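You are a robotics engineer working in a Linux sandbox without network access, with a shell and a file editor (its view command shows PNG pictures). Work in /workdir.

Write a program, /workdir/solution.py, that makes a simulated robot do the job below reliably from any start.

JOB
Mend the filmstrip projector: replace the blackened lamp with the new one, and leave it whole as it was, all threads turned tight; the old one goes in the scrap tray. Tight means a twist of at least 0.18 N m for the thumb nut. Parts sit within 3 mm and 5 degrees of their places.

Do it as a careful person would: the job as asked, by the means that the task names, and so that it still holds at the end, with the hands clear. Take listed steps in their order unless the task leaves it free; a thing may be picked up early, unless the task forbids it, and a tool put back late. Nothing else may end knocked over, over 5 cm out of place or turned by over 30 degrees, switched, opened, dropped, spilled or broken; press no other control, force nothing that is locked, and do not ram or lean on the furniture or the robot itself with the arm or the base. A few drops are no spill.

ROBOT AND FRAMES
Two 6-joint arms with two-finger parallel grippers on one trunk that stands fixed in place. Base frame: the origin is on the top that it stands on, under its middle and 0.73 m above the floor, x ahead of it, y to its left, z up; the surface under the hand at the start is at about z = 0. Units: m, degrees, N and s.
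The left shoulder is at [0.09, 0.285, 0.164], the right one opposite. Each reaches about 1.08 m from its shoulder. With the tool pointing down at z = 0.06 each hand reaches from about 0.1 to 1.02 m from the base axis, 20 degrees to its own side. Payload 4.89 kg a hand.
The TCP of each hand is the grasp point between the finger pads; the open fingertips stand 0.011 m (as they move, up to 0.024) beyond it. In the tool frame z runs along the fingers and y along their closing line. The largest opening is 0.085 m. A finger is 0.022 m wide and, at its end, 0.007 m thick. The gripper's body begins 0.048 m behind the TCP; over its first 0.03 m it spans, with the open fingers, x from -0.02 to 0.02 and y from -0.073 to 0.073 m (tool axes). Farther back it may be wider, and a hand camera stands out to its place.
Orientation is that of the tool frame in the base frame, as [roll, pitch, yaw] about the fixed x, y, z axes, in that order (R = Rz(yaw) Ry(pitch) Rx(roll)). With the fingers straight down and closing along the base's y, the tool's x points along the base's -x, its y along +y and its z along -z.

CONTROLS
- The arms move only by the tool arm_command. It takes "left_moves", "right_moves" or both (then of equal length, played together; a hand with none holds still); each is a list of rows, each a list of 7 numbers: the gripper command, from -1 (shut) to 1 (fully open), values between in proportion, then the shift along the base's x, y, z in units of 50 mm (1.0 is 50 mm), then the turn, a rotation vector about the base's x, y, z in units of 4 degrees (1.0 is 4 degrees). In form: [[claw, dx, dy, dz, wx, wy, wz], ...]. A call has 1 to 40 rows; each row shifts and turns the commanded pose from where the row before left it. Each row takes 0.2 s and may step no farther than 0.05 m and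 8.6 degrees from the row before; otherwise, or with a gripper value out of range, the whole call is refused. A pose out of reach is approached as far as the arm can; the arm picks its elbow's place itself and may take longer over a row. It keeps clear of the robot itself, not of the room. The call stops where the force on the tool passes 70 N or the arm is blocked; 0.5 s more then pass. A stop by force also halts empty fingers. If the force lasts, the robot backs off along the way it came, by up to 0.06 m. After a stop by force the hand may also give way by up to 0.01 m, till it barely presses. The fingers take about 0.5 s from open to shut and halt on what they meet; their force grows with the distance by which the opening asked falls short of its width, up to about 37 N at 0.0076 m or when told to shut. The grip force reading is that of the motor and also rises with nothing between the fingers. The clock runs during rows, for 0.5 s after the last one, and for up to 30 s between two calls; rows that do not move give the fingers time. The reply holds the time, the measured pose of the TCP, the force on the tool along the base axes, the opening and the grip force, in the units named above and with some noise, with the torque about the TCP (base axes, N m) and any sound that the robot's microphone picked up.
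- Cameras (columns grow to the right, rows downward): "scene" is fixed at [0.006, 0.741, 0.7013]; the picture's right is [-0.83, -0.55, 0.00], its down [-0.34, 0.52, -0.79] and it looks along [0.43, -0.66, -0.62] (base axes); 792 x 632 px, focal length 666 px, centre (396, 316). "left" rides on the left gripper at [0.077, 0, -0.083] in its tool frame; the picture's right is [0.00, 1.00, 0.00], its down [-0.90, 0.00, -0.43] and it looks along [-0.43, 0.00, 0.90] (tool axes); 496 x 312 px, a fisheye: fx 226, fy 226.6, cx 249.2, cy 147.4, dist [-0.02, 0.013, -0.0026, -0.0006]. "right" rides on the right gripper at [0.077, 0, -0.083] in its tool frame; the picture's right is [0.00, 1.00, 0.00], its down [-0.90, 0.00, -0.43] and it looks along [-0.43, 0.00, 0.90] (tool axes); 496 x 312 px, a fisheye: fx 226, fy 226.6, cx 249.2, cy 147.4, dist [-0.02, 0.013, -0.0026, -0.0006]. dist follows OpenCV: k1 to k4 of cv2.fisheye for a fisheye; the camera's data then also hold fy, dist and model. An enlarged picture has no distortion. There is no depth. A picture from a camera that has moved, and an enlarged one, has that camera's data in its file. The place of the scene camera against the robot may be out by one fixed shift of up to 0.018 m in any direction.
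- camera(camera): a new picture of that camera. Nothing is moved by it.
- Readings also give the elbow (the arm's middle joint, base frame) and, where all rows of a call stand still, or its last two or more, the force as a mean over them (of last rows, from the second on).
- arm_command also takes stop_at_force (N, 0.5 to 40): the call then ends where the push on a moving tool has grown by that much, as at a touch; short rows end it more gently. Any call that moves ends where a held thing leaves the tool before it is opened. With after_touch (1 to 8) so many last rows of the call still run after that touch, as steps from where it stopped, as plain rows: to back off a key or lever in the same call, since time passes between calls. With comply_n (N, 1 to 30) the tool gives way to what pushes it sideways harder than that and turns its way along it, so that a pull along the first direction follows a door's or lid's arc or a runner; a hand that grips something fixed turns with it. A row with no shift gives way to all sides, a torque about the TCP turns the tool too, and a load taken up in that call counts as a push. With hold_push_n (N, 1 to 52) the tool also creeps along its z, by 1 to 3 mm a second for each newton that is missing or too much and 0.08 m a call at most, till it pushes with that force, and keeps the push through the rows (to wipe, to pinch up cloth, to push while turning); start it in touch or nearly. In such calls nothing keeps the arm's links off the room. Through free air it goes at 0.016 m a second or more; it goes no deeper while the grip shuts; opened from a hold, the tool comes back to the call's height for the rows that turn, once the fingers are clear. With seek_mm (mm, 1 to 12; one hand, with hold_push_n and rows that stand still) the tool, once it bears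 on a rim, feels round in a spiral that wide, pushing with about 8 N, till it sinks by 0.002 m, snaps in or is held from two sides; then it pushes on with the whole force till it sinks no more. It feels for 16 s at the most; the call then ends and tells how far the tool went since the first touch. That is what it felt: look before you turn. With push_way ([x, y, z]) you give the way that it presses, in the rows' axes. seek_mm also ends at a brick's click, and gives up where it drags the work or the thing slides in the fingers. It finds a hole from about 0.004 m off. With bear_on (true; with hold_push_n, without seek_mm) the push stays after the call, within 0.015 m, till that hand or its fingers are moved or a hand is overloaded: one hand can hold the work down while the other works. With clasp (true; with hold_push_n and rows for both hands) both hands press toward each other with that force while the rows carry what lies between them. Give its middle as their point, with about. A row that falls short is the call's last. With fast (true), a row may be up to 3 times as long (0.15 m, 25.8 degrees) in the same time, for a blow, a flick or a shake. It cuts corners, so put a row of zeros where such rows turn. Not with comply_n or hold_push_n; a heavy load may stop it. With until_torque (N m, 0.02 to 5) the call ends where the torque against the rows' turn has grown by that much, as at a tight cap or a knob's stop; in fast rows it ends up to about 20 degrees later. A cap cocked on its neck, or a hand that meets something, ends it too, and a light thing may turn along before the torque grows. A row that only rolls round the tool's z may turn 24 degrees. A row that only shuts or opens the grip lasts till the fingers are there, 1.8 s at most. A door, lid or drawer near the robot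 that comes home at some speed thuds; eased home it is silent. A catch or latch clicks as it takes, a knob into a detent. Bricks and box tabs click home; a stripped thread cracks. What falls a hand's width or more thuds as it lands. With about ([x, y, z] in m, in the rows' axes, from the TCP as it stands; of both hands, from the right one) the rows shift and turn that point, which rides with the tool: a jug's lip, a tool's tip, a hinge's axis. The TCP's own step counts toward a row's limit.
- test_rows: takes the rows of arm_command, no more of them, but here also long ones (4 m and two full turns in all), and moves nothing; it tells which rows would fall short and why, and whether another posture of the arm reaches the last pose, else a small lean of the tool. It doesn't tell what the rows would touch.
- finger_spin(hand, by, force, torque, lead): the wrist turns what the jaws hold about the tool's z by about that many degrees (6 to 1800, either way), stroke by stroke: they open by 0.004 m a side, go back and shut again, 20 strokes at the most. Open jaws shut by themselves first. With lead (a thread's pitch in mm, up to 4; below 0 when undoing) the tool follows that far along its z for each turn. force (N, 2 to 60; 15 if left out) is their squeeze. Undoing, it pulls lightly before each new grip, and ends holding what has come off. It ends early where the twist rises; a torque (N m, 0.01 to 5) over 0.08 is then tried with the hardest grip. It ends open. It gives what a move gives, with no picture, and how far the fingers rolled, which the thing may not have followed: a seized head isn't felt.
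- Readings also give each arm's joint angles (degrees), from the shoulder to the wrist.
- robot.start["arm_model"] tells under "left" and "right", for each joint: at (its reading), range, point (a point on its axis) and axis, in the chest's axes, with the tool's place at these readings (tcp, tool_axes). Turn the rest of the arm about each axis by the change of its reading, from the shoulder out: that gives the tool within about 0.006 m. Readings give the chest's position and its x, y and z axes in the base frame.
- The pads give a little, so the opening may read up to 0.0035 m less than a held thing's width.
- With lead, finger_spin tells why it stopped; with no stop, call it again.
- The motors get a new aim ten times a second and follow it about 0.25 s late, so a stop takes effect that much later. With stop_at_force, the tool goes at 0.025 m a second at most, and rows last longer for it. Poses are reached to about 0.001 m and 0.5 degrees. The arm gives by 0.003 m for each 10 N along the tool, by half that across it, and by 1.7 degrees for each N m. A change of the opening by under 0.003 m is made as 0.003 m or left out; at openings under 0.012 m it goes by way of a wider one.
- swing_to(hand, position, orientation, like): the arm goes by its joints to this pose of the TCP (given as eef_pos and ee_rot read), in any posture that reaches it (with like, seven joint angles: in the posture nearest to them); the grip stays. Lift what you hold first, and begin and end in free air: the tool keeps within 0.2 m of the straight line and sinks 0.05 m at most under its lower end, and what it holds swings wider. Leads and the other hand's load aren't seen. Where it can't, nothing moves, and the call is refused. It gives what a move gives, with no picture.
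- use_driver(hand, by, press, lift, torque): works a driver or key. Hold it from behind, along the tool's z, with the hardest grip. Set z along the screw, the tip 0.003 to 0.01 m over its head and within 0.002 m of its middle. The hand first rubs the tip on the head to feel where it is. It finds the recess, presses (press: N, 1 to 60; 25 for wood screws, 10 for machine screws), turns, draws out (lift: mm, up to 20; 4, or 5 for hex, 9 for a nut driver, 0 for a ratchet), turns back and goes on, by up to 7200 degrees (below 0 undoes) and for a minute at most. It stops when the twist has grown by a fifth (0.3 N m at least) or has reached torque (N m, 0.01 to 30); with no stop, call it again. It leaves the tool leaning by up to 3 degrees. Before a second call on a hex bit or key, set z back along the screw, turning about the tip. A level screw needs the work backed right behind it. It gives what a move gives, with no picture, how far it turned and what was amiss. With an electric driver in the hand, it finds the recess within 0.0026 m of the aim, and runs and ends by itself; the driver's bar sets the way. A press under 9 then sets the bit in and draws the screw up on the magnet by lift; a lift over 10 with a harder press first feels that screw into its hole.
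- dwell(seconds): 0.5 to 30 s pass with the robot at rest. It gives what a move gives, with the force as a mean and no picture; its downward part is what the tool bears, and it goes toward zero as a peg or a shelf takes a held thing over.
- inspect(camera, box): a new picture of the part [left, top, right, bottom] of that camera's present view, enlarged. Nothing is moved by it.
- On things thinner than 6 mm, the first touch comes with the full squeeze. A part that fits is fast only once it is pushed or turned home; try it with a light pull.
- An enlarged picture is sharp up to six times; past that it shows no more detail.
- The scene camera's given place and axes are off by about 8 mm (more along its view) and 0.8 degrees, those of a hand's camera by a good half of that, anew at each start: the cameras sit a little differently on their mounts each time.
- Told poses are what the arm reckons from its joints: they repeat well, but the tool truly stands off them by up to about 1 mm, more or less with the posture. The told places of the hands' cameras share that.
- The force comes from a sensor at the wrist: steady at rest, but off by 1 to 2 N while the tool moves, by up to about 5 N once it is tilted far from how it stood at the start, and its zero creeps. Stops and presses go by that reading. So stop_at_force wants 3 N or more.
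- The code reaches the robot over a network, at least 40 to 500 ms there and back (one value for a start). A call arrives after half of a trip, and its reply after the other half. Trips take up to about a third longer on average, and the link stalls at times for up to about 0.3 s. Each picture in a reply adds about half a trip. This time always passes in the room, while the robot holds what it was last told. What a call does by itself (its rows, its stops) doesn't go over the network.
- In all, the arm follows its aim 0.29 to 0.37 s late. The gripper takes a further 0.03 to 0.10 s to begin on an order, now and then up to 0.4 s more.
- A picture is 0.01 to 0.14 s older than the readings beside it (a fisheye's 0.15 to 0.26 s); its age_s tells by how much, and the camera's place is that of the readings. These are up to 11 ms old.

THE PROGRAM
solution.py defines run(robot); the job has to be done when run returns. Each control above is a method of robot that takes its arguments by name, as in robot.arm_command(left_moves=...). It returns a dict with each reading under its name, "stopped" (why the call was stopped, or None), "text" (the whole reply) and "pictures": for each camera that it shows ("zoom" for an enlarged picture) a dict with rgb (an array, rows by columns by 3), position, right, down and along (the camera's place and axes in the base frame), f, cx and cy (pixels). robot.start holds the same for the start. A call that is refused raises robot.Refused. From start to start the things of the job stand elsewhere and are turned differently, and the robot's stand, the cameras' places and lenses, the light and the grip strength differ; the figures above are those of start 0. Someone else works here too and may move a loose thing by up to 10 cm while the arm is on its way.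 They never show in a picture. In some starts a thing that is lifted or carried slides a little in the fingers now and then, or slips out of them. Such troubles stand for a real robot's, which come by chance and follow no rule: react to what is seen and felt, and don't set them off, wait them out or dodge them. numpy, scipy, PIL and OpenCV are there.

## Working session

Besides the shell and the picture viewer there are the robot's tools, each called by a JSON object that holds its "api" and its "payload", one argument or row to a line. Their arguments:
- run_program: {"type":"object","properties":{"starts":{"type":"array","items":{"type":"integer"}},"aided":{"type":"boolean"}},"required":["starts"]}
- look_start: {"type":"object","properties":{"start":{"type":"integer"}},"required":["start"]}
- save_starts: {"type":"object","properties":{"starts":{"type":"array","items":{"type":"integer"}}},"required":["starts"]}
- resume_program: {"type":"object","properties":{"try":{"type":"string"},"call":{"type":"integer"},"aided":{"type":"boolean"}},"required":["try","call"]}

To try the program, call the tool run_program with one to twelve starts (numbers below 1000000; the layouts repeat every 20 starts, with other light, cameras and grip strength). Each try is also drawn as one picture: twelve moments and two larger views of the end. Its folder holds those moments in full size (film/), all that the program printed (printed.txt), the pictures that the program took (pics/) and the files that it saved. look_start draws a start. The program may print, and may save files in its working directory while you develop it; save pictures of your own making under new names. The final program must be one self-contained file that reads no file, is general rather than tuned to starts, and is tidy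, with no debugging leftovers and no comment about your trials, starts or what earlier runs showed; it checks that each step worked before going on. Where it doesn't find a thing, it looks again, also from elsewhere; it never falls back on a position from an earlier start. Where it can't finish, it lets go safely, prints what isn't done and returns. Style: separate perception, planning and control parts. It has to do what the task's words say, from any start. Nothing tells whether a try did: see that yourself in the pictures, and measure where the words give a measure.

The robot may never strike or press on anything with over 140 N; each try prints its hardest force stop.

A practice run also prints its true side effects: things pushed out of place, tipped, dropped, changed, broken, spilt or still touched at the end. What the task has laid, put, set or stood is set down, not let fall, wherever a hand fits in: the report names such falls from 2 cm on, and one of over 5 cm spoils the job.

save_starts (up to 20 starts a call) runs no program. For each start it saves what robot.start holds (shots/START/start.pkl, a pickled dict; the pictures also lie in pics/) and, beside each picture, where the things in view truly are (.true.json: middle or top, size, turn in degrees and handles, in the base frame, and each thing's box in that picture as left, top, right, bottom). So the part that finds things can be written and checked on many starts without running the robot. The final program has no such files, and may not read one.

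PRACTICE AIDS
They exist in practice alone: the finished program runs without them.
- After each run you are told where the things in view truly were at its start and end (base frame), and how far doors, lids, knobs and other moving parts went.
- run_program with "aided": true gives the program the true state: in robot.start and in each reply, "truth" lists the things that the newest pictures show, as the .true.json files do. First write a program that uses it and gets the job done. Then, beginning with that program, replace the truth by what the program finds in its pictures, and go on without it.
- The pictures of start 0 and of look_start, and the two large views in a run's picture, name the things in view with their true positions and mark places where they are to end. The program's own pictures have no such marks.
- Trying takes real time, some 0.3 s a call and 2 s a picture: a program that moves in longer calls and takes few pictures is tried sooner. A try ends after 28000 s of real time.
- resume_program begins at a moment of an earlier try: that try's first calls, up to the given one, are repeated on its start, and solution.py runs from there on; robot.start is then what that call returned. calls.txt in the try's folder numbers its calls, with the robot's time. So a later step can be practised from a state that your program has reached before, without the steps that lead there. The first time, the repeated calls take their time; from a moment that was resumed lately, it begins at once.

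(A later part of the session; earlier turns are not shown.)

```bash
cd /workdir; cat src/c_perception.py
```

```text
# ==================================================================================================
# Perception
# ==================================================================================================

CONTRAST = np.array([[0.58, 0.58, 0.58], [2.1, -2.1, 0], [1.2, 1.2, -2.4]], np.float32)
MAP_CELL = 0.004
MAP = grid(np.arange(0.04, 0.70, MAP_CELL), np.arange(-0.56, 0.60, MAP_CELL))

# How far a thing may be from its guessed pose: millimetres along, and degrees about, x, y and z.
FLAT = (10, 10, 0.3, 0.1, 0.1, 10)  # standing on a known level
RAISED = (10, 10, 5, 0.3, 0.3, 10)  # standing on something
LOOSE = (10, 10, 6, 10, 10, 10)  # lying anyhow
THREADED = (3, 3, 4, 0.1, 0.1, 0.1)  # on a post
GUIDED = (0.5, 0.5, 4, 2, 2, 2)  # on its way into its seat
HOOKED = (3, 3, 3, 8, 4, 5)  # hanging askew on a post
PINCHED = (6, 0.5, 6, 0.3, 5, 0.7)  # between the fingers, in the tool's axes


def camera_pose(picture):
    pose = shift(*picture["position"])
    axes = np.array([picture["right"], picture["down"], picture["along"]]).T
    pose[:3, :3] = Rotation.from_matrix(axes).as_matrix()
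    return pose


def project(lens, camera, points):
    local = carry(inv(camera), points)
    flat = local[..., :2] / np.maximum(local[..., 2:], 1e-4)
    if "dist" in lens:
        angle = np.arctan(norm(flat, axis=-1, keepdims=True))
        flat = unit(flat) * angle * np.polyval([*lens["dist"][::-1], 1], angle ** 2)
    return flat * (lens["f"], lens.get("fy", lens["f"])) + (lens["cx"], lens["cy"])


def nudge(values):
    """The pose for a shift in millimetres and a rotation vector."""
    return shift(*np.asarray(values[:3]) / 1000) @ turn(*values[3:6])


def sample(image, pixels, outside=0.0):
    count = pixels.size // 2
    rows = np.resize(pixels.astype(np.float32), (count // 512 + 1, 512, 2))
    found = cv2.remap(image, rows, None, cv2.INTER_LINEAR, borderMode=cv2.BORDER_CONSTANT, borderValue=outside)
    return found.reshape(-1, *image.shape[2:])[:count].reshape(pixels.shape[:-1] + image.shape[2:])


class View:
    """A picture, the pose of its camera, and by name the bodies that were known when it was taken."""

    def __init__(self, picture, correction, table_colour, bodies):
        self.lens = picture
        self.camera = camera_pose(picture) @ correction
        self.eye = place(self.camera)
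        self.bodies = bodies
        rgb = cv2.GaussianBlur(picture["rgb"].astype(np.float32), (0, 0), 1.0)
        self.size = np.array(rgb.shape[1::-1])
        contrast = rgb @ CONTRAST.T
        self.dx = cv2.Sobel(contrast, cv2.CV_32F, 1, 0) / 8
        self.dy = cv2.Sobel(contrast, cv2.CV_32F, 0, 1) / 8
        self.grain = 1.0 + 1.5 * np.median(np.sqrt((self.dx ** 2 + self.dy ** 2).sum(-1)))
        red, green, blue = np.moveaxis(np.log(rgb + 6), -1, 0)
        self.colour = np.stack([red - green, blue - green, (red + green + blue) / 3], -1)
        if table_colour is None:
            seen = sample(self.colour, self.project(MAP[5:100, 65:250]), (np.nan,) * 3)
            table_colour = np.nanmedian(seen, axis=(0, 1))
        self.table_colour = table_colour

    def without(self, *names):
        view = copy(self)
        view.bodies = {name: body for name, body in self.bodies.items() if name not in names}
        return view

    def project(self, points):
        return project(self.lens, self.camera, points)

    def pixel_size(self, point):
        return norm(point - self.eye) / self.lens["f"]

    def mask(self, bodies, margin=2):
        """The pixels that the bodies cover."""
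        mask = np.zeros(self.size[::-1], np.uint8)
        for body in bodies:
            for solid in body.shape.solids:
                points = carry(body.pose, solid.points)
                points = points[(points - self.eye) @ self.camera[:3, 2] > 0.02]
                if len(points) > 2:
                    cv2.fillConvexPoly(mask, cv2.convexHull(self.project(points).astype(np.int32)), 1)
        return cv2.dilate(mask, np.ones((2 * margin + 1,) * 2, np.uint8)) > 0

    def tint(self, name):
        image = np.float32(TINTS[name.removeprefix("not ")](*np.moveaxis(self.colour - self.table_colour, -1, 0)))
        return 1 - image if name.startswith("not ") else image

    def shows(self, points, bodies=()):
        """Which points lie in the picture with no body before them."""
        pixels = self.project(points)
        seen = np.all((pixels > 5) & (pixels < self.size - 6), -1)
        if "dist" in self.lens:
            seen &= norm(pixels - self.size / 2, axis=-1) < 0.46 * self.size[0]
        ways, lengths = unit(self.eye - points), norm(self.eye - points, axis=-1)
        for body in (*bodies, *self.bodies.values()):
            reach = np.maximum(np.sum((body.middle - points) * ways, -1, keepdims=True), 0)
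            rays = np.flatnonzero(seen & (norm(points + reach * ways - body.middle, axis=-1) < body.shape.radius))
            gone = np.full(len(rays), 0.0006)
            while len(rays):
                gap = body.distance(points[rays] + gone[:, None] * ways[rays], opaque=True)
                seen[rays[gap < -0.0002]] = False
                gone += np.maximum(gap, 0.0003 + 0.15 * np.minimum(gone, 0.015))
                going = seen[rays] & (gone < np.minimum(reach[rays, 0] + body.shape.radius, lengths[rays]))
                rays, gone = rays[going], gone[going]
        return seen

    def outline(self, body, spacing=4):
        """The body's visible edge points in its own frame, and the edges' normals in the picture."""
        local = body.shape.outline(carry(inv(body.pose), self.eye))
        world = moved(body.pose, local)
        pixels = self.project(world[:, :3])
        along = unit(self.project(world[:, :3] + 1e-4 * world[:, 3:]) - pixels)
        seen = np.flatnonzero(self.shows(world[:, :3], [body]))
        _, first = np.unique(pixels[seen] // spacing, axis=0, return_index=True)
        keep = seen[first]
        return local[keep, :3], along[keep, ::-1] * (1, -1)

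    def edges_at(self, pixels, normals):
        """The contrast along the normals, and how clearly it is an edge that runs that way (0 to 1)."""
        dx, dy = sample(self.dx, pixels), sample(self.dy, pixels)
        nx, ny = normals[..., :1], normals[..., 1:]
        across, along = norm(dx * nx + dy * ny, axis=-1), norm(dy * nx - dx * ny, axis=-1)
        return across, np.maximum(across ** 2 - 3 * along ** 2, 0) / (across ** 2 + self.grain ** 2)

    def edge_offsets(self, pixels, normals, reach):
        """How far the nearest clear edge lies along each normal, and how clear it is."""
        steps = np.arange(-reach - 1, reach + 1.1, 0.5)
        contrast, clarity = self.edges_at(pixels[:, None] + steps[:, None] * normals[:, None], normals[:, None])
        before, here, after = contrast[:, :-2], contrast[:, 1:-1], contrast[:, 2:]
        clarity = clarity[:, 1:-1] * ((here >= before) & (here > after))
        best = np.arange(len(pixels)), np.argmax(clarity * here ** 0.3 * np.exp(-(steps[1:-1] / reach) ** 2), 1)
        bend = np.minimum(before - 2 * here + after, -1e-6)[best]
        return steps[1:-1][best[1]] + np.clip(0.25 * (before - after)[best] / bend, -0.3, 0.3), clarity[best]


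class Colours:
    """How well a thing of one kind would account for the colours in a view (0 to 1)."""

    def __init__(self, view, kind):
        self.view, self.kind = view, kind
        hidden = view.mask(body for name, body in view.bodies.items() if name not in SUPPORTS)
        self.maps = [cv2.GaussianBlur(np.where(hidden, np.float32(0.5), view.tint(tint)), (0, 0), 1.0)
                     for tint, _ in kind.patches]

    def score(self, pose, shifts=np.zeros((1, 3))):
        shares = [sample(image, self.view.project(carry(pose, points) + shifts[:, None]), 0.5).mean(-1)
                  for image, (_, points) in zip(self.maps, self.kind.patches)]
        if self.kind.pinches:
            end_on = unit(self.view.eye - place(pose) - shifts) @ pose[:3, 2] > 0.7  # its top then hides the rest
            shares = [np.where(end_on, shares[0], share) for share in shares]
            around = carry(pose, self.kind.shape.middle) + rings(self.kind.shape.radius + 0.006, 0, count=16)
            shares.append(1 - sample(self.maps[0], self.view.project(around + shifts[:, None]), 0.5).mean(-1))
        return np.prod(shares, 0) ** (1 / len(shares))

    def search(self, resting, centre, radius, count=3):
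        """The best poses on the level of `centre` and within `radius` of it."""
        size = self.kind.shape.radius
        step = np.clip(size / 12, 0.0025, 0.007)
        span = np.arange(-radius, radius, step)
        spots = grid(span, span).reshape(-1, 3)
        spots = spots[norm(spots, axis=1) < radius] + centre
        anchors = carry(resting, self.kind.patches[0][1])
        slack = round(norm(anchors[:, :2], axis=1).min() / self.view.pixel_size(centre))
        wanted = cv2.dilate(np.float32(self.maps[0] > 0.7), np.ones((2 * slack + 1,) * 2))
        spots = spots[sample(wanted, self.view.project(spots + (0, 0, anchors[:, 2].mean()))) > 0.5]
        if not len(spots):
            return []
        period = self.kind.period if abs(resting[2, 2]) > 0.99 else 360
        twist = np.degrees(2 * step / size) * (period > 0)
        yaws = np.arange(0, period, twist) if period else [0]
        scores = np.array([self.score(turn(z=yaw) @ resting, spots) for yaw in yaws])
        poses = []
        while len(poses) < count and scores.max() > 0.45:
            yaw, spot = np.unravel_index(scores.argmax(), scores.shape)
            poses.append(self.polish(shift(*spots[spot]) @ turn(z=yaws[yaw]) @ resting, step, twist))
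            scores[:, norm(spots - spots[spot], axis=1) < min(size, 0.04)] = 0
        return poses

    def polish(self, pose, step, twist):
        for scale in (1, 0.5, 0.25):
            shifts = patch(-1, 1, -1, 1, 0, 5, 5) * step * scale
            pivot = shift(*carry(pose, self.kind.shape.middle))
            poses = [pivot @ turn(z=share * twist * scale) @ inv(pivot) @ pose for share in (0, -0.3, 0.3, -0.6, 0.6)]
            scores = np.array([self.score(trial, shifts) - 0.1 * norm(shifts, axis=1) for trial in poses])
            best = np.unravel_index(scores.argmax(), scores.shape)
            pose = shift(*shifts[best[1]]) @ poses[best[0]]
        return pose


def slide(view, body, radius, axes):
    """The body's pose, shifted in the x-y plane of `axes` to where its outline meets most edges."""
    points, normals = view.outline(body, spacing=7)
    if len(points) < 8:
        return body.pose
    step = 2 * view.pixel_size(body.middle)
    span = step * np.arange(-(radius // step), radius // step + 1)
    shifts = grid(span, span).reshape(-1, 3) @ axes[:3, :3].T
    _, clarity = view.edges_at(view.project(carry(body.pose, points) + shifts[:, None]), normals)
    return shift(*shifts[np.argmax(clarity.mean(1) - 2 * norm(shifts, axis=1))]) @ body.pose


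def fit_edges(views, body, spread, axes, reaches=(7, 4, 2.5, 2)):
    """The pose at which the body's outline lies on the edges in the views, and their support (0 to 1).

    `spread` tells how far it may lie from the given pose, in millimetres and degrees along `axes`.
    """
    pivot = shift(*body.middle - place(axes)) @ axes
    stiffness = np.asarray(spread, float) ** -2
    values = np.zeros(6)

    def pose_at(trial):
        return pivot @ nudge(trial) @ inv(pivot) @ body.pose

    def pixels_at(trial):
        pose = pose_at(trial)
        return [view.project(carry(pose, points)) for view, (points, _) in zip(views, outlines)]

    for index, reach in enumerate(reaches):
        if index % 2 == 0:
            outlines = [view.outline(Body(body.shape, pose_at(values))) for view in views]
            if min(len(points) for points, _ in outlines) < 15:
                return body.pose, 0.0
            normals = np.vstack([normal for _, normal in outlines])
        for _ in range(2):
            pixels = pixels_at(values)
            offsets, clarity = np.hstack([view.edge_offsets(spots, normal, reach)
                                          for view, spots, (_, normal) in zip(views, pixels, outlines)])
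            slopes = np.stack([np.sum((np.vstack(pixels_at(values + 0.01 * way)) - np.vstack(pixels)) * normals, 1)
                               for way in np.eye(6)], 1) / 0.01
            change = np.zeros(6)
            for width in np.array([1, 0.6, 0.4, 0.3, 0.3]) * reach:
                weights = 0.25 * clarity / (1 + ((offsets - slopes @ change) / width) ** 2) ** 2
                change = np.linalg.solve(slopes.T @ (weights[:, None] * slopes) + np.diag(stiffness),
                                         slopes.T @ (weights * offsets) - stiffness * values)
            values = values + change
    return pose_at(values), float(np.mean(clarity * np.exp(-((offsets - slopes @ change) / 1.5) ** 2)))


def fit_on_table(views, body, spread):
    """Like `fit_edges`, but the body may not sink into the table."""
    pose, support = fit_edges(views, body, spread, np.eye(4))
    fitted = Body(body.shape, pose)
    depth, way = -fitted.points[:, 2].min(), views[-1].eye - fitted.middle
    if depth < 0.002:
        return pose, support
    return fit_edges(views, Body(body.shape, shift(*way * depth / way[2]) @ pose), FLAT, np.eye(4))


def sightings(name, view, centre, radius, count):
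    """Poses that the colours speak for, the likeliest first."""
    kind = KINDS[name]
    colours = Colours(view, kind)
    poses = [pose for rest in kind.rests for pose in colours.search(kind.resting(rest), centre, radius, count)]
    return sorted(poses, key=lambda pose: -colours.score(pose)[0])


def perches(body, view, height):
    """The places on the line of sight, up to that much higher, where something would bear the body."""
    def free(pose):
        return all(Body(body.shape, pose).gap(other) > -0.0025
                   for name, other in view.bodies.items() if name in SUPPORTS)

    way = (view.eye - body.middle) / (view.eye - body.middle)[2]
    poses = [shift(*rise * way) @ body.pose for rise in np.arange(0, height, 0.002)]
    clear = [free(pose) for pose in poses]
    return [Body(body.shape, pose) for index, pose in enumerate(poses)
            if clear[index] and (index == 0 or not clear[index - 1] and not free(shift(z=-0.005) @ pose))]


def best_fit(name, views, bodies, spreads, riders=()):
    """Fit a thing from each of some rough poses. Returns the best pose, or None if none convinces.

    A fit with a later one of the spreads has to be clearly better.
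    """
    kind, fits = KINDS[name], []
    colours = Colours(views[-1], kind)
    for body in bodies:
        views[-1].bodies.update({part: Body(KINDS[part].shape, body.pose @ SEATS[part].pose) for part in riders})
        start = Body(body.shape, slide(views[-1], body, 0.006, np.eye(4)))
        for rank, spread in enumerate(spreads):
            pose, support = fit_on_table(views, start, spread)
            colour = colours.score(pose)[0]
            fits.append((0.9 ** rank * support * colour ** 0.5, support, colour, pose))
    _, support, colour, pose = max(fits, key=lambda fit: fit[0], default=(0, 0, 0, None))
    return pose if colour > 0.5 and colour * support > 0.7 * kind.support else None


def guesses(name, view, body):
    """The ways in which a thing may lie about where the given body is."""
    kind, level = KINDS[name], max(body.points[:, 2].min(), 0)
    near = [Body(kind.shape, pose) for pose in sightings(name, view, np.r_[body.middle[:2], level], 0.03, 1)]
    return [perch for guess in near for perch in perches(guess, view, 0.016)] if kind.pinches else near


def fit_uncalibrated(view, body):
    """Like `fit_edges`, for a camera that may sit well off its given place, most of all along its view."""
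    way = unit(view.eye - body.middle)
    starts = [slide(view, Body(body.shape, shift(*way * depth) @ body.pose), 0.016, np.eye(4))
              for depth in np.linspace(-0.024, 0.024, 7)]
    return max((fit_edges([view], Body(body.shape, start), (8, 8, 8, 1, 1, 4), np.eye(4)) for start in starts),
               key=lambda fit: fit[1])


def solve_mount(views, poses):
    """The camera's error on its mount and the hood's pose, from the hood's pose as each view has it."""
    corners = patch(-0.05, 0.05, -0.028, 0.028, 0.104, 3, 3)
    level = shift(*place(poses[0])[:2], SEATS["hood"].pose[2, 3]) @ turn(z=heading(poses[0][:3, 0]))

    def hood(values):
        return level @ nudge([*values[6:9], 0, 0, values[9]])

    def misses(values):
        pixels = [(project(view.lens, view.camera @ nudge(values), carry(hood(values), corners))
                   - view.project(carry(pose, corners))).ravel() for view, pose in zip(views, poses)]
        return np.r_[np.concatenate(pixels), values[:3] / 5, values[3:6] / 0.3, values[8] / 0.4]

    result = least_squares(misses, np.zeros(10))
    return nudge(result.x), hood(result.x), float(np.sqrt(np.mean(result.fun ** 2)))


class Table:
    """Which part of the table is bare, and what lies on it besides the things of the job."""

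    def __init__(self):
        self.bare = np.zeros(MAP.shape[:2], bool)
        self.covered = np.zeros(MAP.shape[:2], bool)
        self.room = np.zeros(MAP.shape[:2])
        self.heaps = np.ones(MAP.shape[:2])

    def update(self, view):
        pixels = view.project(MAP)
        steep = unit(view.eye - MAP)[..., 2] > 0.6
        seen = steep & (sample(np.float32(view.mask(view.bodies.values(), margin=4)), pixels, 1.0) == 0)
        bare = sample(view.tint("table"), pixels) > 0.5
        self.bare[seen], self.covered[seen] = bare[seen], ~bare[seen]
        self.room = ndimage.distance_transform_edt(ndimage.binary_closing(self.bare)) * MAP_CELL
        heaps = ndimage.binary_opening(self.covered, np.ones((5, 5)))
        self.heaps = (ndimage.distance_transform_edt(~heaps) - ndimage.distance_transform_edt(heaps)) * MAP_CELL

    def distance(self, points):
        """How far points are from the unknown things, which are taken for steep heaps."""
        cells = ((points - MAP[0, 0]) / MAP_CELL)[:, :2].T
        aside = ndimage.map_coordinates(self.heaps, cells, order=1, mode="nearest")
        return np.maximum(0.55 * points[:, 2] + 0.83 * aside, points[:, 2] - 0.09)


class Scene:
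    """What is known of the things: their poses, which are on the projector and which is held."""

    def __init__(self):
        self.poses = {}
        self.mounted = set()
        self.held = None
        self.in_hand = None
        self.table = Table()

    def body(self, name):
        return Body(KINDS[name].shape, self.poses[name])

    def bodies(self, *without):
        return {name: self.body(name) for name in self.poses if name not in (self.held, *without)}

    def load(self, tool, in_hand=None):
        return Body(KINDS[self.held].shape, tool @ (self.in_hand if in_hand is None else in_hand))

    def let_go(self, tool):
        self.poses[self.held], self.held = tool @ self.in_hand, None

    def seat(self, name):
        return self.poses["projector"] @ SEATS[name].pose

    def record(self, name, pose):
        """Note a pose; of those that look the same, the one nearest to the last known."""
        before, period = self.poses.get(name), KINDS[name].period
        if before is not None and period:
            pose = max((pose @ turn(z=angle) for angle in range(0, 360, period)),
                       key=lambda twin: twin[:3, 0] @ before[:3, 0])
        if name == "projector":
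            for part in self.mounted:
                self.poses[part] = pose @ (SEATS[part].pose if before is None else inv(before) @ self.poses[part])
        self.poses[name] = pose


class Eye:
    """Finds and measures things with the hand's camera, from wherever the hand is."""

    def __init__(self, arm, scene):
        self.arm, self.scene = arm, scene
        self.lens = arm.robot.start["pictures"][arm.side]
        self.mount = inv(arm.pose) @ camera_pose(self.lens)
        self.correction = np.eye(4)
        self.table_colour = None

    def view(self, point=None, half=None):
        """The whole picture, or an enlarged one that shows `half` to each side of a point."""
        if point is None:
            picture = self.arm.call("camera", camera=self.arm.side)["pictures"][self.arm.side]
        else:
            camera = self.arm.pose @ self.mount @ self.correction
            size = np.array(self.lens["rgb"].shape[1::-1])
            reach = np.clip(self.lens["f"] * np.arctan(half / norm(point - place(camera))), 30, size.min() / 2)
            middle = np.clip(project(self.lens, camera, point), reach, size - reach)
            box = [int(edge) for edge in (*(middle - reach), *(middle + reach))]
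            picture = self.arm.call("inspect", camera=self.arm.side, box=box)["pictures"]["zoom"]
        tool = camera_pose(picture) @ inv(self.mount)
        bodies = {"hand": hand(tool, self.arm.opening), **self.scene.bodies()}
        if self.scene.held:
            bodies[self.scene.held] = self.scene.load(tool)
        view = View(picture, self.correction, self.table_colour, bodies)
        self.table_colour = view.table_colour
        return view

    def close_view(self, name, margin=0.018):
        body = self.scene.load(self.arm.pose) if name == self.scene.held else self.scene.body(name)
        if name == "projector":
            return self.view(carry(body.pose, (0, -0.02, 0.1)), 0.085)
        return self.view(body.middle, body.shape.radius + margin)

    def measure(self, name, view, radius=0.010, spread=FLAT):
        """Refine the place and heading of a thing that is about where it was. Tells whether it is there."""
        view = view.without(name)
        pose = slide(view, self.scene.body(name), radius, np.eye(4))
        pose, support = fit_edges([view], Body(KINDS[name].shape, pose), spread, np.eye(4))
        there = support > KINDS[name].support
        if there:
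            self.scene.record(name, pose)
        return there

    def measure_load(self):
        """Refine the held part's pose in the hand. Tells whether it was seen there."""
        name = self.scene.held
        view = self.close_view(name).without(name)
        tool, load = view.bodies["hand"].pose, self.scene.load(view.bodies["hand"].pose)
        fits = []
        for pitch in (0, -8, 8, -16, 16):
            pivot = tool @ shift(z=0.015)
            pose = slide(view, Body(load.shape, pivot @ turn(y=pitch) @ inv(pivot) @ load.pose), 0.008, tool)
            fits.append(fit_edges([view], Body(load.shape, pose), PINCHED, tool))
            if fits[-1][1] > KINDS[name].support + 0.12:
                break
        pose, support = max(fits, key=lambda fit: fit[1])
        if support > KINDS[name].support:
            self.scene.in_hand = inv(tool) @ pose
        return support > KINDS[name].support

    def find(self, name, wide, centre, radius, not_at=()):
        """Search a wide view for a thing, and make sure of it in an enlarged one."""
        kind, riders = KINDS[name], self.scene.mounted if name == "projector" else ()
        wide, tried = wide.without(name, *riders), []
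        likely = [Body(kind.shape, pose) for pose in sightings(name, wide, np.r_[centre[:2], 0], radius, 10)]
        if kind.pinches:  # the projector's own parts have the same colours, so what shows against it comes last
            likely.sort(key=lambda seen: seen.gap(wide.bodies["projector"]) < -0.005)
        for seen in likely:
            bodies = perches(seen, wide, 0.15) if kind.pinches else [seen]
            if not bodies or any(norm(seen.middle - middle) < 0.02 for middle in tried):
                continue
            tried.append(seen.middle)
            view = self.view(bodies[-1].middle, 1.3 * kind.shape.radius + 0.02).without(name, *riders)
            rough = [guess for body in bodies for guess in guesses(name, view, body)]
            pose = best_fit(name, [view], rough, [RAISED if kind.pinches or riders else FLAT], riders)
            if pose is not None and all(norm(carry(pose, kind.shape.middle) - spot) > 0.015 for spot in not_at):
                self.scene.record(name, pose)
                return True
            if len(tried) == 6:
                break
        return False

    def make_out(self, name, views):
        """Tell from close views which way a part lies, and measure it. Tells whether it is there."""
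        views, body = [view.without(name) for view in views], self.scene.body(name)
        pose = best_fit(name, views, [body, *guesses(name, views[-1], body)], [RAISED, LOOSE])
        if pose is not None:
            self.scene.record(name, pose)
        return pose is not None

    def finds_seated(self, name, view):
        """Whether a part is on its seat, or caught on its guide over it; if so, it counts as mounted."""
        kind, seat, projector, view = KINDS[name], SEATS[name], self.scene.poses["projector"], view.without(name)
        fits = [fit_edges([view], Body(kind.shape, projector @ shift(z=rise) @ seat.pose), GUIDED, projector)
                for rise in np.arange(0, seat.entry, 0.003)]
        for askew in seat.askew:
            pose = slide(view, Body(kind.shape, projector @ askew), 0.006, np.eye(4))
            fits.append(fit_edges([view], Body(kind.shape, pose), HOOKED, projector))
        pose, support = max(fits, key=lambda fit: fit[1])
        seated = support > kind.support + 0.1 and Colours(view.without(*self.scene.mounted), kind).score(pose)[0] > 0.5
        if seated:
            self.scene.record(name, pose)
            self.scene.mounted.add(name)
        return seated

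    def missing(self, known=()):
        """The things, besides those known to be, that should be in sight but show neither colour nor outline."""
        names, wide = [], self.view()
        for name, body in self.scene.bodies(*self.scene.mounted, *known).items():
            view = wide.without(name, *(self.scene.mounted if name == "projector" else ()))
            tint, points = KINDS[name].patches[0]
            points = carry(body.pose, points)
            points = points[view.shows(points) & (unit(view.eye - points)[:, 2] > 0.5)]
            faded = len(points) > 10 and sample(view.tint(tint), view.project(points)).mean() < 0.3
            if faded and not self.measure(name, self.close_view(name)):
                names.append(name)
        return names
```

```bash
cd /workdir; cat src/d_planning.py src/e_control.py
```

```text
# ==================================================================================================
# Planning
# ==================================================================================================

# Where the parts are laid out round the projector, in its frame, so that none is carried over another.
LAYOUT = {"new lamp": (-0.105, -0.205, 0), "first nut": (-0.115, -0.06, 0), "second nut": (-0.12, 0.02, 0),
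          "hood": (0.055, 0.29, 0), "clamp bar": (0.03, 0.175, 0), "chimney": (0, 0.097, 0),
          "old lamp": (0.05, -0.20, 0)}


class Hemmed(Failure):
    """The hand can't get at a part."""

    def __init__(self, name):
        super().__init__(f"no grip on the {name} is free and within reach")
        self.name = name


def straight(start, end, step=0.03, other_way=False):
    """Poses from one to another along a line; `other_way` takes the long way round the tool's z."""
    lean = swing(start[:3, 2], end[:3, 2])
    roll = heading((inv(turned(start, turn(*lean))) @ end)[:3, 0])
    if other_way:
        roll -= np.copysign(360, roll)
    way = place(end) - place(start)
    count = int(np.ceil(max(norm(way) / step, np.hypot(norm(lean), roll) / 8, 1)))
    return [shift(*way * share) @ turned(start, turn(*lean * share)) @ turn(z=roll * share)
            for share in np.arange(1, count + 1) / count]


def pointing_down(point, yaw=0.0, pitch=0.0):
    return shift(*point) @ turn(z=yaw) @ DOWN @ turn(y=pitch)


def at_height(pose, height):
    return shift(z=height - pose[2, 3]) @ pose


def backed_off(tool, distance=0.055):
    return tool @ shift(z=-distance)


def lookouts(point, unlike=()):
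    """Poses from which the hand's camera sees a point from near by, but not as the given views do."""
    for height, aside, yaw in itertools.product((0.11, 0.16, 0.22), (0, 0.07, -0.07), (0, 90, -90, 180)):
        tool = pointing_down(point + (0, 0, height), yaw) @ shift(y=aside)
        if all(norm((carry(tool, CAMERA.middle) - view.eye)[:2]) > 0.055 for view in unlike):
            yield tool


class Chain:
    """The arm's joints, to keep a path within their ranges and the wrist clear of things."""

    def __init__(self, start, side):
        model, chest = start["arm_model"][side], np.array(start["chest position"])
        self.used = [index for index, axis in enumerate(model["axis"]) if norm(axis) > 0.5]
        self.points = np.array(model["point"])[self.used] + chest
        self.axes = unit(np.array(model["axis"])[self.used])
        self.rest = np.array(model["at"])[self.used]
        self.limits = np.array(model["range"])[self.used] + (4, -4)
        self.tool = shift(*(model["tcp"] + chest))
        self.tool[:3, :3] = Rotation.from_matrix(np.array(model["tool_axes"]).T).as_matrix()

    def forward(self, angles):
        motion, points, axes = np.eye(4), [], []
        for point, axis, angle in zip(self.points, self.axes, angles - self.rest):
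            points.append(carry(motion, point))
            axes.append(motion[:3, :3] @ axis)
            motion = motion @ shift(*point) @ turn(*axis * angle) @ shift(*-point)
        return motion @ self.tool, np.array(points), np.array(axes)

    def wrists(self, path, joints):
        """The wrist's joint centres along a path, or None where a joint would leave its range."""
        angles, centres = np.array(joints)[self.used], []
        for goal in path:
            for _ in range(12):
                tool, points, axes = self.forward(angles)
                error = np.r_[place(goal) - place(tool), np.radians(rotation_between(tool, goal))]
                if np.abs(error).max() < 1e-3:
                    break
                slopes = np.c_[np.cross(axes, place(tool) - points), axes].T
                change = np.linalg.solve(slopes.T @ slopes + 1e-6 * np.eye(6), slopes.T @ error)
                angles = angles + np.degrees(np.clip(change, -0.5, 0.5))
            if np.abs(error).max() > 1e-3 or np.any((angles < self.limits[:, 0]) | (angles > self.limits[:, 1])):
                return None
            centres += [points[3] - 0.02 * axes[3], points[4], points[5]]
        return np.array(centres)


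@dataclass
class Grip:
    """How a part is to be taken: the pinch, the part's pose, and its pose in the tool frame."""
    pinch: Pinch
    part: np.ndarray
    in_hand: np.ndarray

    @property
    def tool(self):
        return self.part @ inv(self.in_hand)


def grip_on(kind, pose, pinch, closing, lean=0, aside=0):
    """The grip that closes along a level direction, the tool leaning about it."""
    if not kind.period:
        across = np.cross(pose[:3, 2], (0, 0, 1)) if pinch.way else closing
        pose = pose @ turn(z=heading(pose[:3, :3].T @ across) - 90)
    if pinch.way:
        closing = pose[:3, :3] @ pinch.way * np.sign(pose[:3, :3] @ pinch.way @ closing)
    tool = pointing_down(carry(pose, (0, 0, pinch.height)), heading(closing) - 90)
    tool = turned(tool, turn(*swing(tool[:3, 1], closing))) @ shift(x=aside) @ turn(y=lean)
    sine, cosine = np.sin(np.radians(lean)), np.cos(np.radians(lean))
    ground = max(carry(pose, kind.shape.points)[:, 2].min(), 0)
    depth = min(pinch.depth, tool[2, 3] - ground - 0.001 - abs(closing[2]) * pinch.opening / 2)
    beyond = (depth - (PAD - 0.005 * abs(sine)) * abs(sine)) / cosine
    tool = tool @ shift(0.005 * sine, 0, beyond - fingertip(pinch.width))
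    return Grip(pinch, pose, inv(tool) @ pose)


def grips(kind, pose):
    """Every grip on a part as it lies, the plainest first."""
    for pinch in kind.pinches:
        if pinch.way:
            lines = [pose[:3, :3] @ pinch.way]
        elif abs(pose[2, 2]) < 0.9:
            lines = [unit(np.cross(pose[:3, 2], (0, 0, 1)))]
        else:
            lines = [turn(z=yaw)[:3, 1] for yaw in range(0, 180, 30)]
        closings = sorted((line * side for line in lines for side in (1, -1) if abs(line[2]) < 0.5),
                          key=lambda closing: -closing[1])
        for aside, lean, closing in itertools.product(pinch.asides, (0, 20, -20, 50, 58, -32), closings):
            grip = grip_on(kind, pose, pinch, closing, lean, aside)
            if hand(grip.tool, pinch.width + 0.004).gap(Body(kind.shape, pose)) > 0.001:
                yield grip


def set_down_poses(kind, in_hand, opening):
    """The turns in which a part so held can be let go of on the table, the most upright first.

    Each comes with the tool's pose for it. A part that is to topple may hang a little over the table.
    """
    for rest in sorted({(side * x, side * y) for x, y in kind.rests + kind.topples for side in (1, -1)}, key=norm):
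        tool = kind.resting(rest) @ inv(in_hand)
        rise = max(0.0003 - lowest(tool, opening), 0)
        if tool[2, 2] < -0.45 and rise <= (0.012 if tuple(np.abs(rest)) in kind.topples else 0):
            yield rest, shift(z=rise) @ tool


def tilt_after(kind, grip):
    """The least tilt at which a part can be let go of from a grip."""
    return next((norm(rest) for rest, _ in set_down_poses(kind, grip.in_hand, grip.pinch.width)), np.inf)


def lowest(tool, opening):
    return min(hand(tool, opening).points[:, 2].min(), Body(CAMERA, tool).points[:, 2].min() - 0.004)


def alike(tool, other):
    return norm(place(tool) - place(other)) < 0.03 and norm(rotation_between(tool, other)) < 45


def thinned(spots, apart):
    kept = []
    for spot in spots:
        if all(norm(spot - other) > apart for other in kept):
            kept.append(spot)
            yield spot


class Planner:
    """Chooses grips, places and paths that are within reach and clear of the things."""

    MARGIN = 0.018
    WRIST = 0.065
    ASKEW = 7  # the tilt from which a part on the projector does not count as level

    def __init__(self, arm, scene):
        self.arm, self.scene = arm, scene
        self.chain = Chain(arm.robot.start, arm.side)

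    def clearance(self, tool, opening, without=(), loaded=False):
        movers = [hand(tool, opening), Body(CAMERA, tool)] + ([self.scene.load(tool)] if loaded else [])
        gaps = [mover.gap(body) for mover in movers for body in self.scene.bodies(*without).values()]
        return min(*gaps, *(self.scene.table.distance(mover.points).min() for mover in movers))

    def passable(self, tool, opening):
        loaded = self.scene.held is not None
        height = min(lowest(tool, opening), self.scene.load(tool).points[:, 2].min() if loaded else 1)
        return height > 0.3 or height > self.MARGIN and self.clearance(tool, opening, (), loaded) > self.MARGIN

    def reachable(self, path):
        wrists = self.chain.wrists(path, self.arm.joints)
        if wrists is None:
            return False
        gaps = [wrists[:, 2], *(body.distance(wrists) for body in self.scene.bodies().values())]
        return np.min(gaps) > self.WRIST and self.arm.reaches(path)

    def route(self, goal, opening, then=None):
        """A path up, across and down to the goal, or None. From there `then` can be reached and left again."""
        start, last = self.arm.pose, []
        if then is not None:
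            last = [shift(z=rise) @ then for rise in (0, -0.008, 0.03, 0.07, 0)]
            last += [shift(z=rise) @ backed_off(then, 0.07) for rise in (0, 0.07, 0.15)]
        for other_way in (False, True):
            if self.chain.wrists(straight(start, goal, 0.1, other_way)[::-3][::-1] + last, self.arm.joints) is None:
                continue
            for levels in self.levels(goal):
                path = self.arch(goal, opening, other_way, levels)
                if self.reachable(path + last):
                    return path
        return None

    def levels(self, goal):
        """The heights at which the way across may begin and end. A load is carried low if it can be."""
        here = self.arm.pose[2, 3]
        low, high = sorted((here, goal[2, 3]))
        levels = [(max(high - lower, here), high) for lower in (0, 0.08, 0.16)]
        return dict.fromkeys([(low, low)] + levels if self.scene.held else levels)

    def climb(self, track, opening):
        """The heights along a track for a hand that rises where it has to, and never sinks."""
        heights = [0.0]
        for tool in track:
            heights.append(heights[-1])
            while not self.passable(at_height(tool, max(heights[-1], tool[2, 3])), opening):
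                heights[-1] = max(heights[-1], tool[2, 3]) + 0.006
        return np.maximum(heights[1:], [tool[2, 3] for tool in track])

    def arch(self, goal, opening, other_way, levels):
        """The path that goes across between the two levels, and over what is in its way."""
        step = 0.015 if self.scene.held else 0.03
        first, last = at_height(self.arm.pose, levels[0]), at_height(goal, levels[1])
        track = [first, *straight(first, last, step, other_way)]
        heights = np.minimum(self.climb(track, opening), self.climb(track[::-1], opening)[::-1])
        corners = [self.arm.pose, *map(at_height, track, ndimage.maximum_filter1d(heights, 3)), goal]
        return [tool for start, end in zip(corners, corners[1:]) for tool in straight(start, end, 1.2 * step)]

    def first_route(self, goals):
        for goal in goals:
            path = self.passable(goal, self.arm.opening) and self.route(goal, self.arm.opening)
            if path:
                return path
        raise Failure("no way leads there")

    def room(self, name, grip):
        """How far the open hand stays from other things on its way to a grip."""
        without = ("projector", *self.scene.mounted) if name in self.scene.mounted else (name,)
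        return min(self.clearance(backed_off(grip.tool, back), grip.pinch.opening, without)
                   for back in (0, 0.025, 0.055))

    def approach(self, grip):
        return self.route(backed_off(grip.tool), grip.pinch.opening, then=grip.tool)

    def grip(self, name, tried):
        """A grip on a part and the path to its approach.

        Grips unlike the tool poses already tried come first, and of those the ones that let it be stood up.
        """
        ranked = []
        for order, grip in enumerate(self.options(name)):
            after = tilt_after(KINDS[name], grip)
            room = self.room(name, grip) if after <= 180 and lowest(grip.tool, grip.pinch.width) > 0 else 0
            if room > 0.001:
                ranked.append((sum(alike(grip.tool, tool) for tool in tried), after, room < 0.004, order, grip))
        for *_, grip in sorted(ranked):
            path = self.approach(grip)
            if path:
                return grip, path
        raise Hemmed(name)

    def leads_on(self, name, pose):
        """Whether a part laid down so could be taken again in a way that brings it nearer to standing."""
        kind = KINDS[name]
        return any(tilt_after(kind, grip) < tilt(pose) - 45 and self.room(name, grip) > 0.015 and self.approach(grip)
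                   for grip in grips(kind, pose))

    def options(self, name):
        """The grips on a part; on the projector they come from above, across the line of the posts."""
        kind, pose, across = KINDS[name], self.scene.poses[name], self.scene.poses["projector"][:3, 1]
        if name not in self.scene.mounted:
            return list(grips(kind, pose))
        level = turned(pose, levelling(pose)) if tilt(pose) > self.ASKEW else pose
        plain = [grip_on(kind, level, kind.pinches[0], closing)
                 for closing in sorted((across, -across), key=lambda closing: -closing[1])]
        return [Grip(grip.pinch, pose @ inv(level) @ grip.part, grip.in_hand) for grip in plain]

    def off_the_posts(self):
        """The tool's pose at which the held part has just cleared the posts.

        A part that hangs askew would wedge, so on the way it comes level about the hole that is on a post.
        """
        tool = self.arm.pose
        part = self.scene.load(tool).pose
        if tilt(part) > self.ASKEW:
            ends = [(-POST, 0, 0), (POST, 0, 0)]
            holes, posts = carry(part, ends), carry(self.scene.poses["projector"], ends)
            pivot = shift(*min(holes, key=lambda hole: norm((posts - hole)[:, :2], axis=1).min()))
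            tool = pivot @ levelling(part) @ inv(pivot) @ tool
        return shift(z=POST_TOP + 0.008 - self.scene.load(tool).pose[2, 3]) @ tool

    def renewed(self, name, grip):
        """The same grip for a part whose pose has been measured again."""
        return min((option for option in self.options(name) if option.pinch is grip.pinch),
                   key=lambda option: norm(rotation_between(option.tool, grip.tool))
                   + 1000 * norm(place(option.in_hand) - place(grip.in_hand)))

    def spots(self, name):
        """Bare places for the held part, other than where it lay: first those near its place in the layout.

        They keep off the robot's mast and the other arm, and are neither too near this arm nor too far from it.
        """
        shape, lying = KINDS[name].shape, tilt(self.scene.load(self.arm.pose).pose) > 45
        size = shape.radius if lying else norm(shape.points[:, :2], axis=1).max()
        spots = MAP[::2, ::2][self.scene.table.room[::2, ::2] > size + 0.012]
        spots = spots[norm((spots - self.scene.body(name).middle)[:, :2], axis=1) > 0.04]
        for other, body in self.scene.bodies(*self.scene.mounted).items():
            spots = spots[body.distance(spots + (0, 0, 0.01)) > size + (0.03 if KINDS[other].pinches else 0.022)]
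        own, other, mast = (norm((spots - self.chain.points[0] * scale)[:, :2], axis=1) for scale in (1, (1, -1, 1), 0))
        strain = np.max([np.zeros(len(spots)), 0.31 - own, own - 0.63, 0.38 - other, 0.21 - mast], axis=0)
        order = np.argsort(norm(spots - carry(self.scene.poses["projector"], LAYOUT[name]), axis=1) + 5 * strain)
        return list(itertools.islice(thinned(spots[order][strain[order] < 0.05], 0.04), 30))

    def placings(self, pinch, level, spots, leans):
        """The tool's pose `level`, taken to the spots and turned so that there is room round the hand."""
        level = turn(z=heading(self.arm.pose[:3, 1]) - heading(level[:3, 1])) @ level
        for lean, spot, yaw in itertools.product(leans, spots, (0, -45, 45, -90, 90, -135, 135, 180)):
            tool = shift(*spot) @ turn(y=-lean) @ turn(z=yaw) @ level
            if min(self.clearance(pose, pinch.opening) for pose in (tool, backed_off(tool))) > 0.012:
                yield tool

    def set_down(self, name, pinch, spots, leans):
        """A pose for the held part at one of the spots, and the hand's path to over it."""
        in_hand = self.scene.in_hand
        for rest, level in set_down_poses(KINDS[name], in_hand, pinch.width):
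            for tool in itertools.islice(self.placings(pinch, level, spots, leans), 120):
                if norm(rest) == 0 or tuple(np.abs(rest)) in KINDS[name].topples or self.leads_on(name, tool @ in_hand):
                    path = self.route(shift(z=0.025) @ tool, pinch.width, then=tool)
                    if path:
                        return tool @ in_hand, path
        raise Failure(f"there is no free place for the {name}")
# ==================================================================================================
# Control
# ==================================================================================================

class Dropped(Failure):
    """The held part has left the fingers."""


class Arm:
    """One arm of the robot. Every move checks that it got there and still holds what it held."""

    ROW_SHIFT, ROW_TURN, ROWS = 0.05, 4.0, 40
    GIVE = np.array([0.00015, 0.00015, 0.0003])  # metres for each newton, with the tool pointing down

    def __init__(self, robot, side):
        self.robot, self.side = robot, side
        self.readings = dict(robot.start)
        self.claw = 1.0
        self.held_width = None
        self.idle_force = self.force
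        self.sounds = ""

    def reading(self, name):
        return self.readings[f"{self.side}_{name}"]

    @property
    def pose(self):
        pose = shift(*self.reading("eef_pos"))
        pose[:3, :3] = Rotation.from_euler("xyz", self.reading("ee_rot"), degrees=True).as_matrix()
        return pose

    @property
    def joints(self):
        return self.reading("joint angles")

    @property
    def opening(self):
        return self.reading("grip_width")

    @property
    def force(self):
        return np.array(self.reading("contact_force"))

    def call(self, control, **arguments):
        try:
            reply = getattr(self.robot, control)(**arguments)
        except self.robot.Refused as refusal:
            raise Failure(f"{control} was refused: {refusal}") from None
        self.readings.update(reply)
        self.sounds += " ".join(text for text in reply["text"].splitlines() if text.startswith("heard"))
        return reply

    def rows(self, path):
        return [[self.claw, *map(float, (place(end) - place(start)) / self.ROW_SHIFT),
                 *map(float, rotation_between(start, end) / self.ROW_TURN)]
                for start, end in zip([self.pose, *path], path)]

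    def still(self, count):
        return [[self.claw, 0, 0, 0, 0, 0, 0]] * count

    def command(self, rows, **options):
        """Play rows. Returns why they were stopped, or None."""
        for first in range(0, len(rows), self.ROWS):
            reply = self.call("arm_command", **{f"{self.side}_moves": rows[first:first + self.ROWS]}, **options)
            if self.held_width is not None and self.opening < 0.5 * self.held_width:
                self.held_width = None
                raise Dropped("the part slipped out of the fingers")
            if "out of reach" in reply["text"]:
                raise Failure("the arm fell short of its goal")
            if reply["stopped"]:
                return reply["stopped"]
        return None

    def reaches(self, path):
        """Whether the arm can follow a path; of a long one, the end is tested in full and the rest at intervals."""
        poses = path[:-10][::len(path) // (self.ROWS - 10) + 1] + path[-10:]
        return "every row is in reach" in self.call("test_rows", **{f"{self.side}_moves": self.rows(poses)})["text"]

    def follow(self, path):
        """Go along a path through free air and come to rest."""
        goal = path[-1]
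        stopped = self.command(self.rows(path) + self.still(2))
        if not stopped and norm(place(self.pose) - place(goal)) > 0.002 and norm(self.force) < 8:
            stopped = self.command(self.rows(straight(self.pose, goal)) + self.still(2))
        if stopped or norm(place(self.pose) - place(goal)) > 0.006:
            raise Failure(f"the hand did not get to its goal ({stopped or 'it hangs on something'})")
        self.idle_force = self.force

    def move(self, goal, step=0.02):
        self.follow(straight(self.pose, goal, step))

    def feel(self, goal, force=5.0):
        """Go slowly toward a goal. Tells whether a touch stopped the hand."""
        return self.command(self.rows(straight(self.pose, goal, 0.004)), stop_at_force=force) is not None

    def ease(self, offset):
        """Shift the hand's aim a little, whether or not the hand can follow."""
        self.command(self.rows([shift(*offset) @ self.pose]) + self.still(2))

    def press(self, force, **options):
        """Push straight down, then take the load off."""
        self.command(self.still(10), hold_push_n=force, push_way=[0, 0, -1], **options)
        for _ in range(3):
            if norm(self.force) > 5:
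                self.ease(self.GIVE * self.force)

    def pull(self, limit):
        """Draw up little by little. Tells whether what is held came free; if not, the hand goes back."""
        start = self.pose[2, 3]
        for _ in range(25):
            self.ease((0, 0, 0.0015))
            risen, pull = self.pose[2, 3] - start, (self.idle_force - self.force)[2]
            if risen > 0.003 and pull < 3:
                return True
            if pull > limit or risen > 0.015:
                break
        self.ease((0, 0, -risen - self.GIVE[2] * pull))
        return False

    def open(self, width):
        self.claw, self.held_width = float(np.clip(2 * width / FULL_OPENING - 1, -1, 1)), None
        self.command(self.still(2))

    def close(self, width):
        """Shut the fingers. Tells whether they hold something about that wide."""
        self.claw = -1.0
        self.command(self.still(2))
        if abs(self.opening - width) < 0.0035:
            self.held_width = width
        return self.held_width is not None

    def spin(self, angle, **options):
        """Turn a nut stroke by stroke. Returns why the fingers stopped."""
        self.held_width = None
        reply = self.call("finger_spin", hand=self.side, by=angle, force=30, lead=np.copysign(1.0, angle), **options)
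        self.claw = -1.0 if self.reading("finger_force") > 10 else 2 * self.opening / FULL_OPENING - 1
        return reply["stopped"] or ""
```

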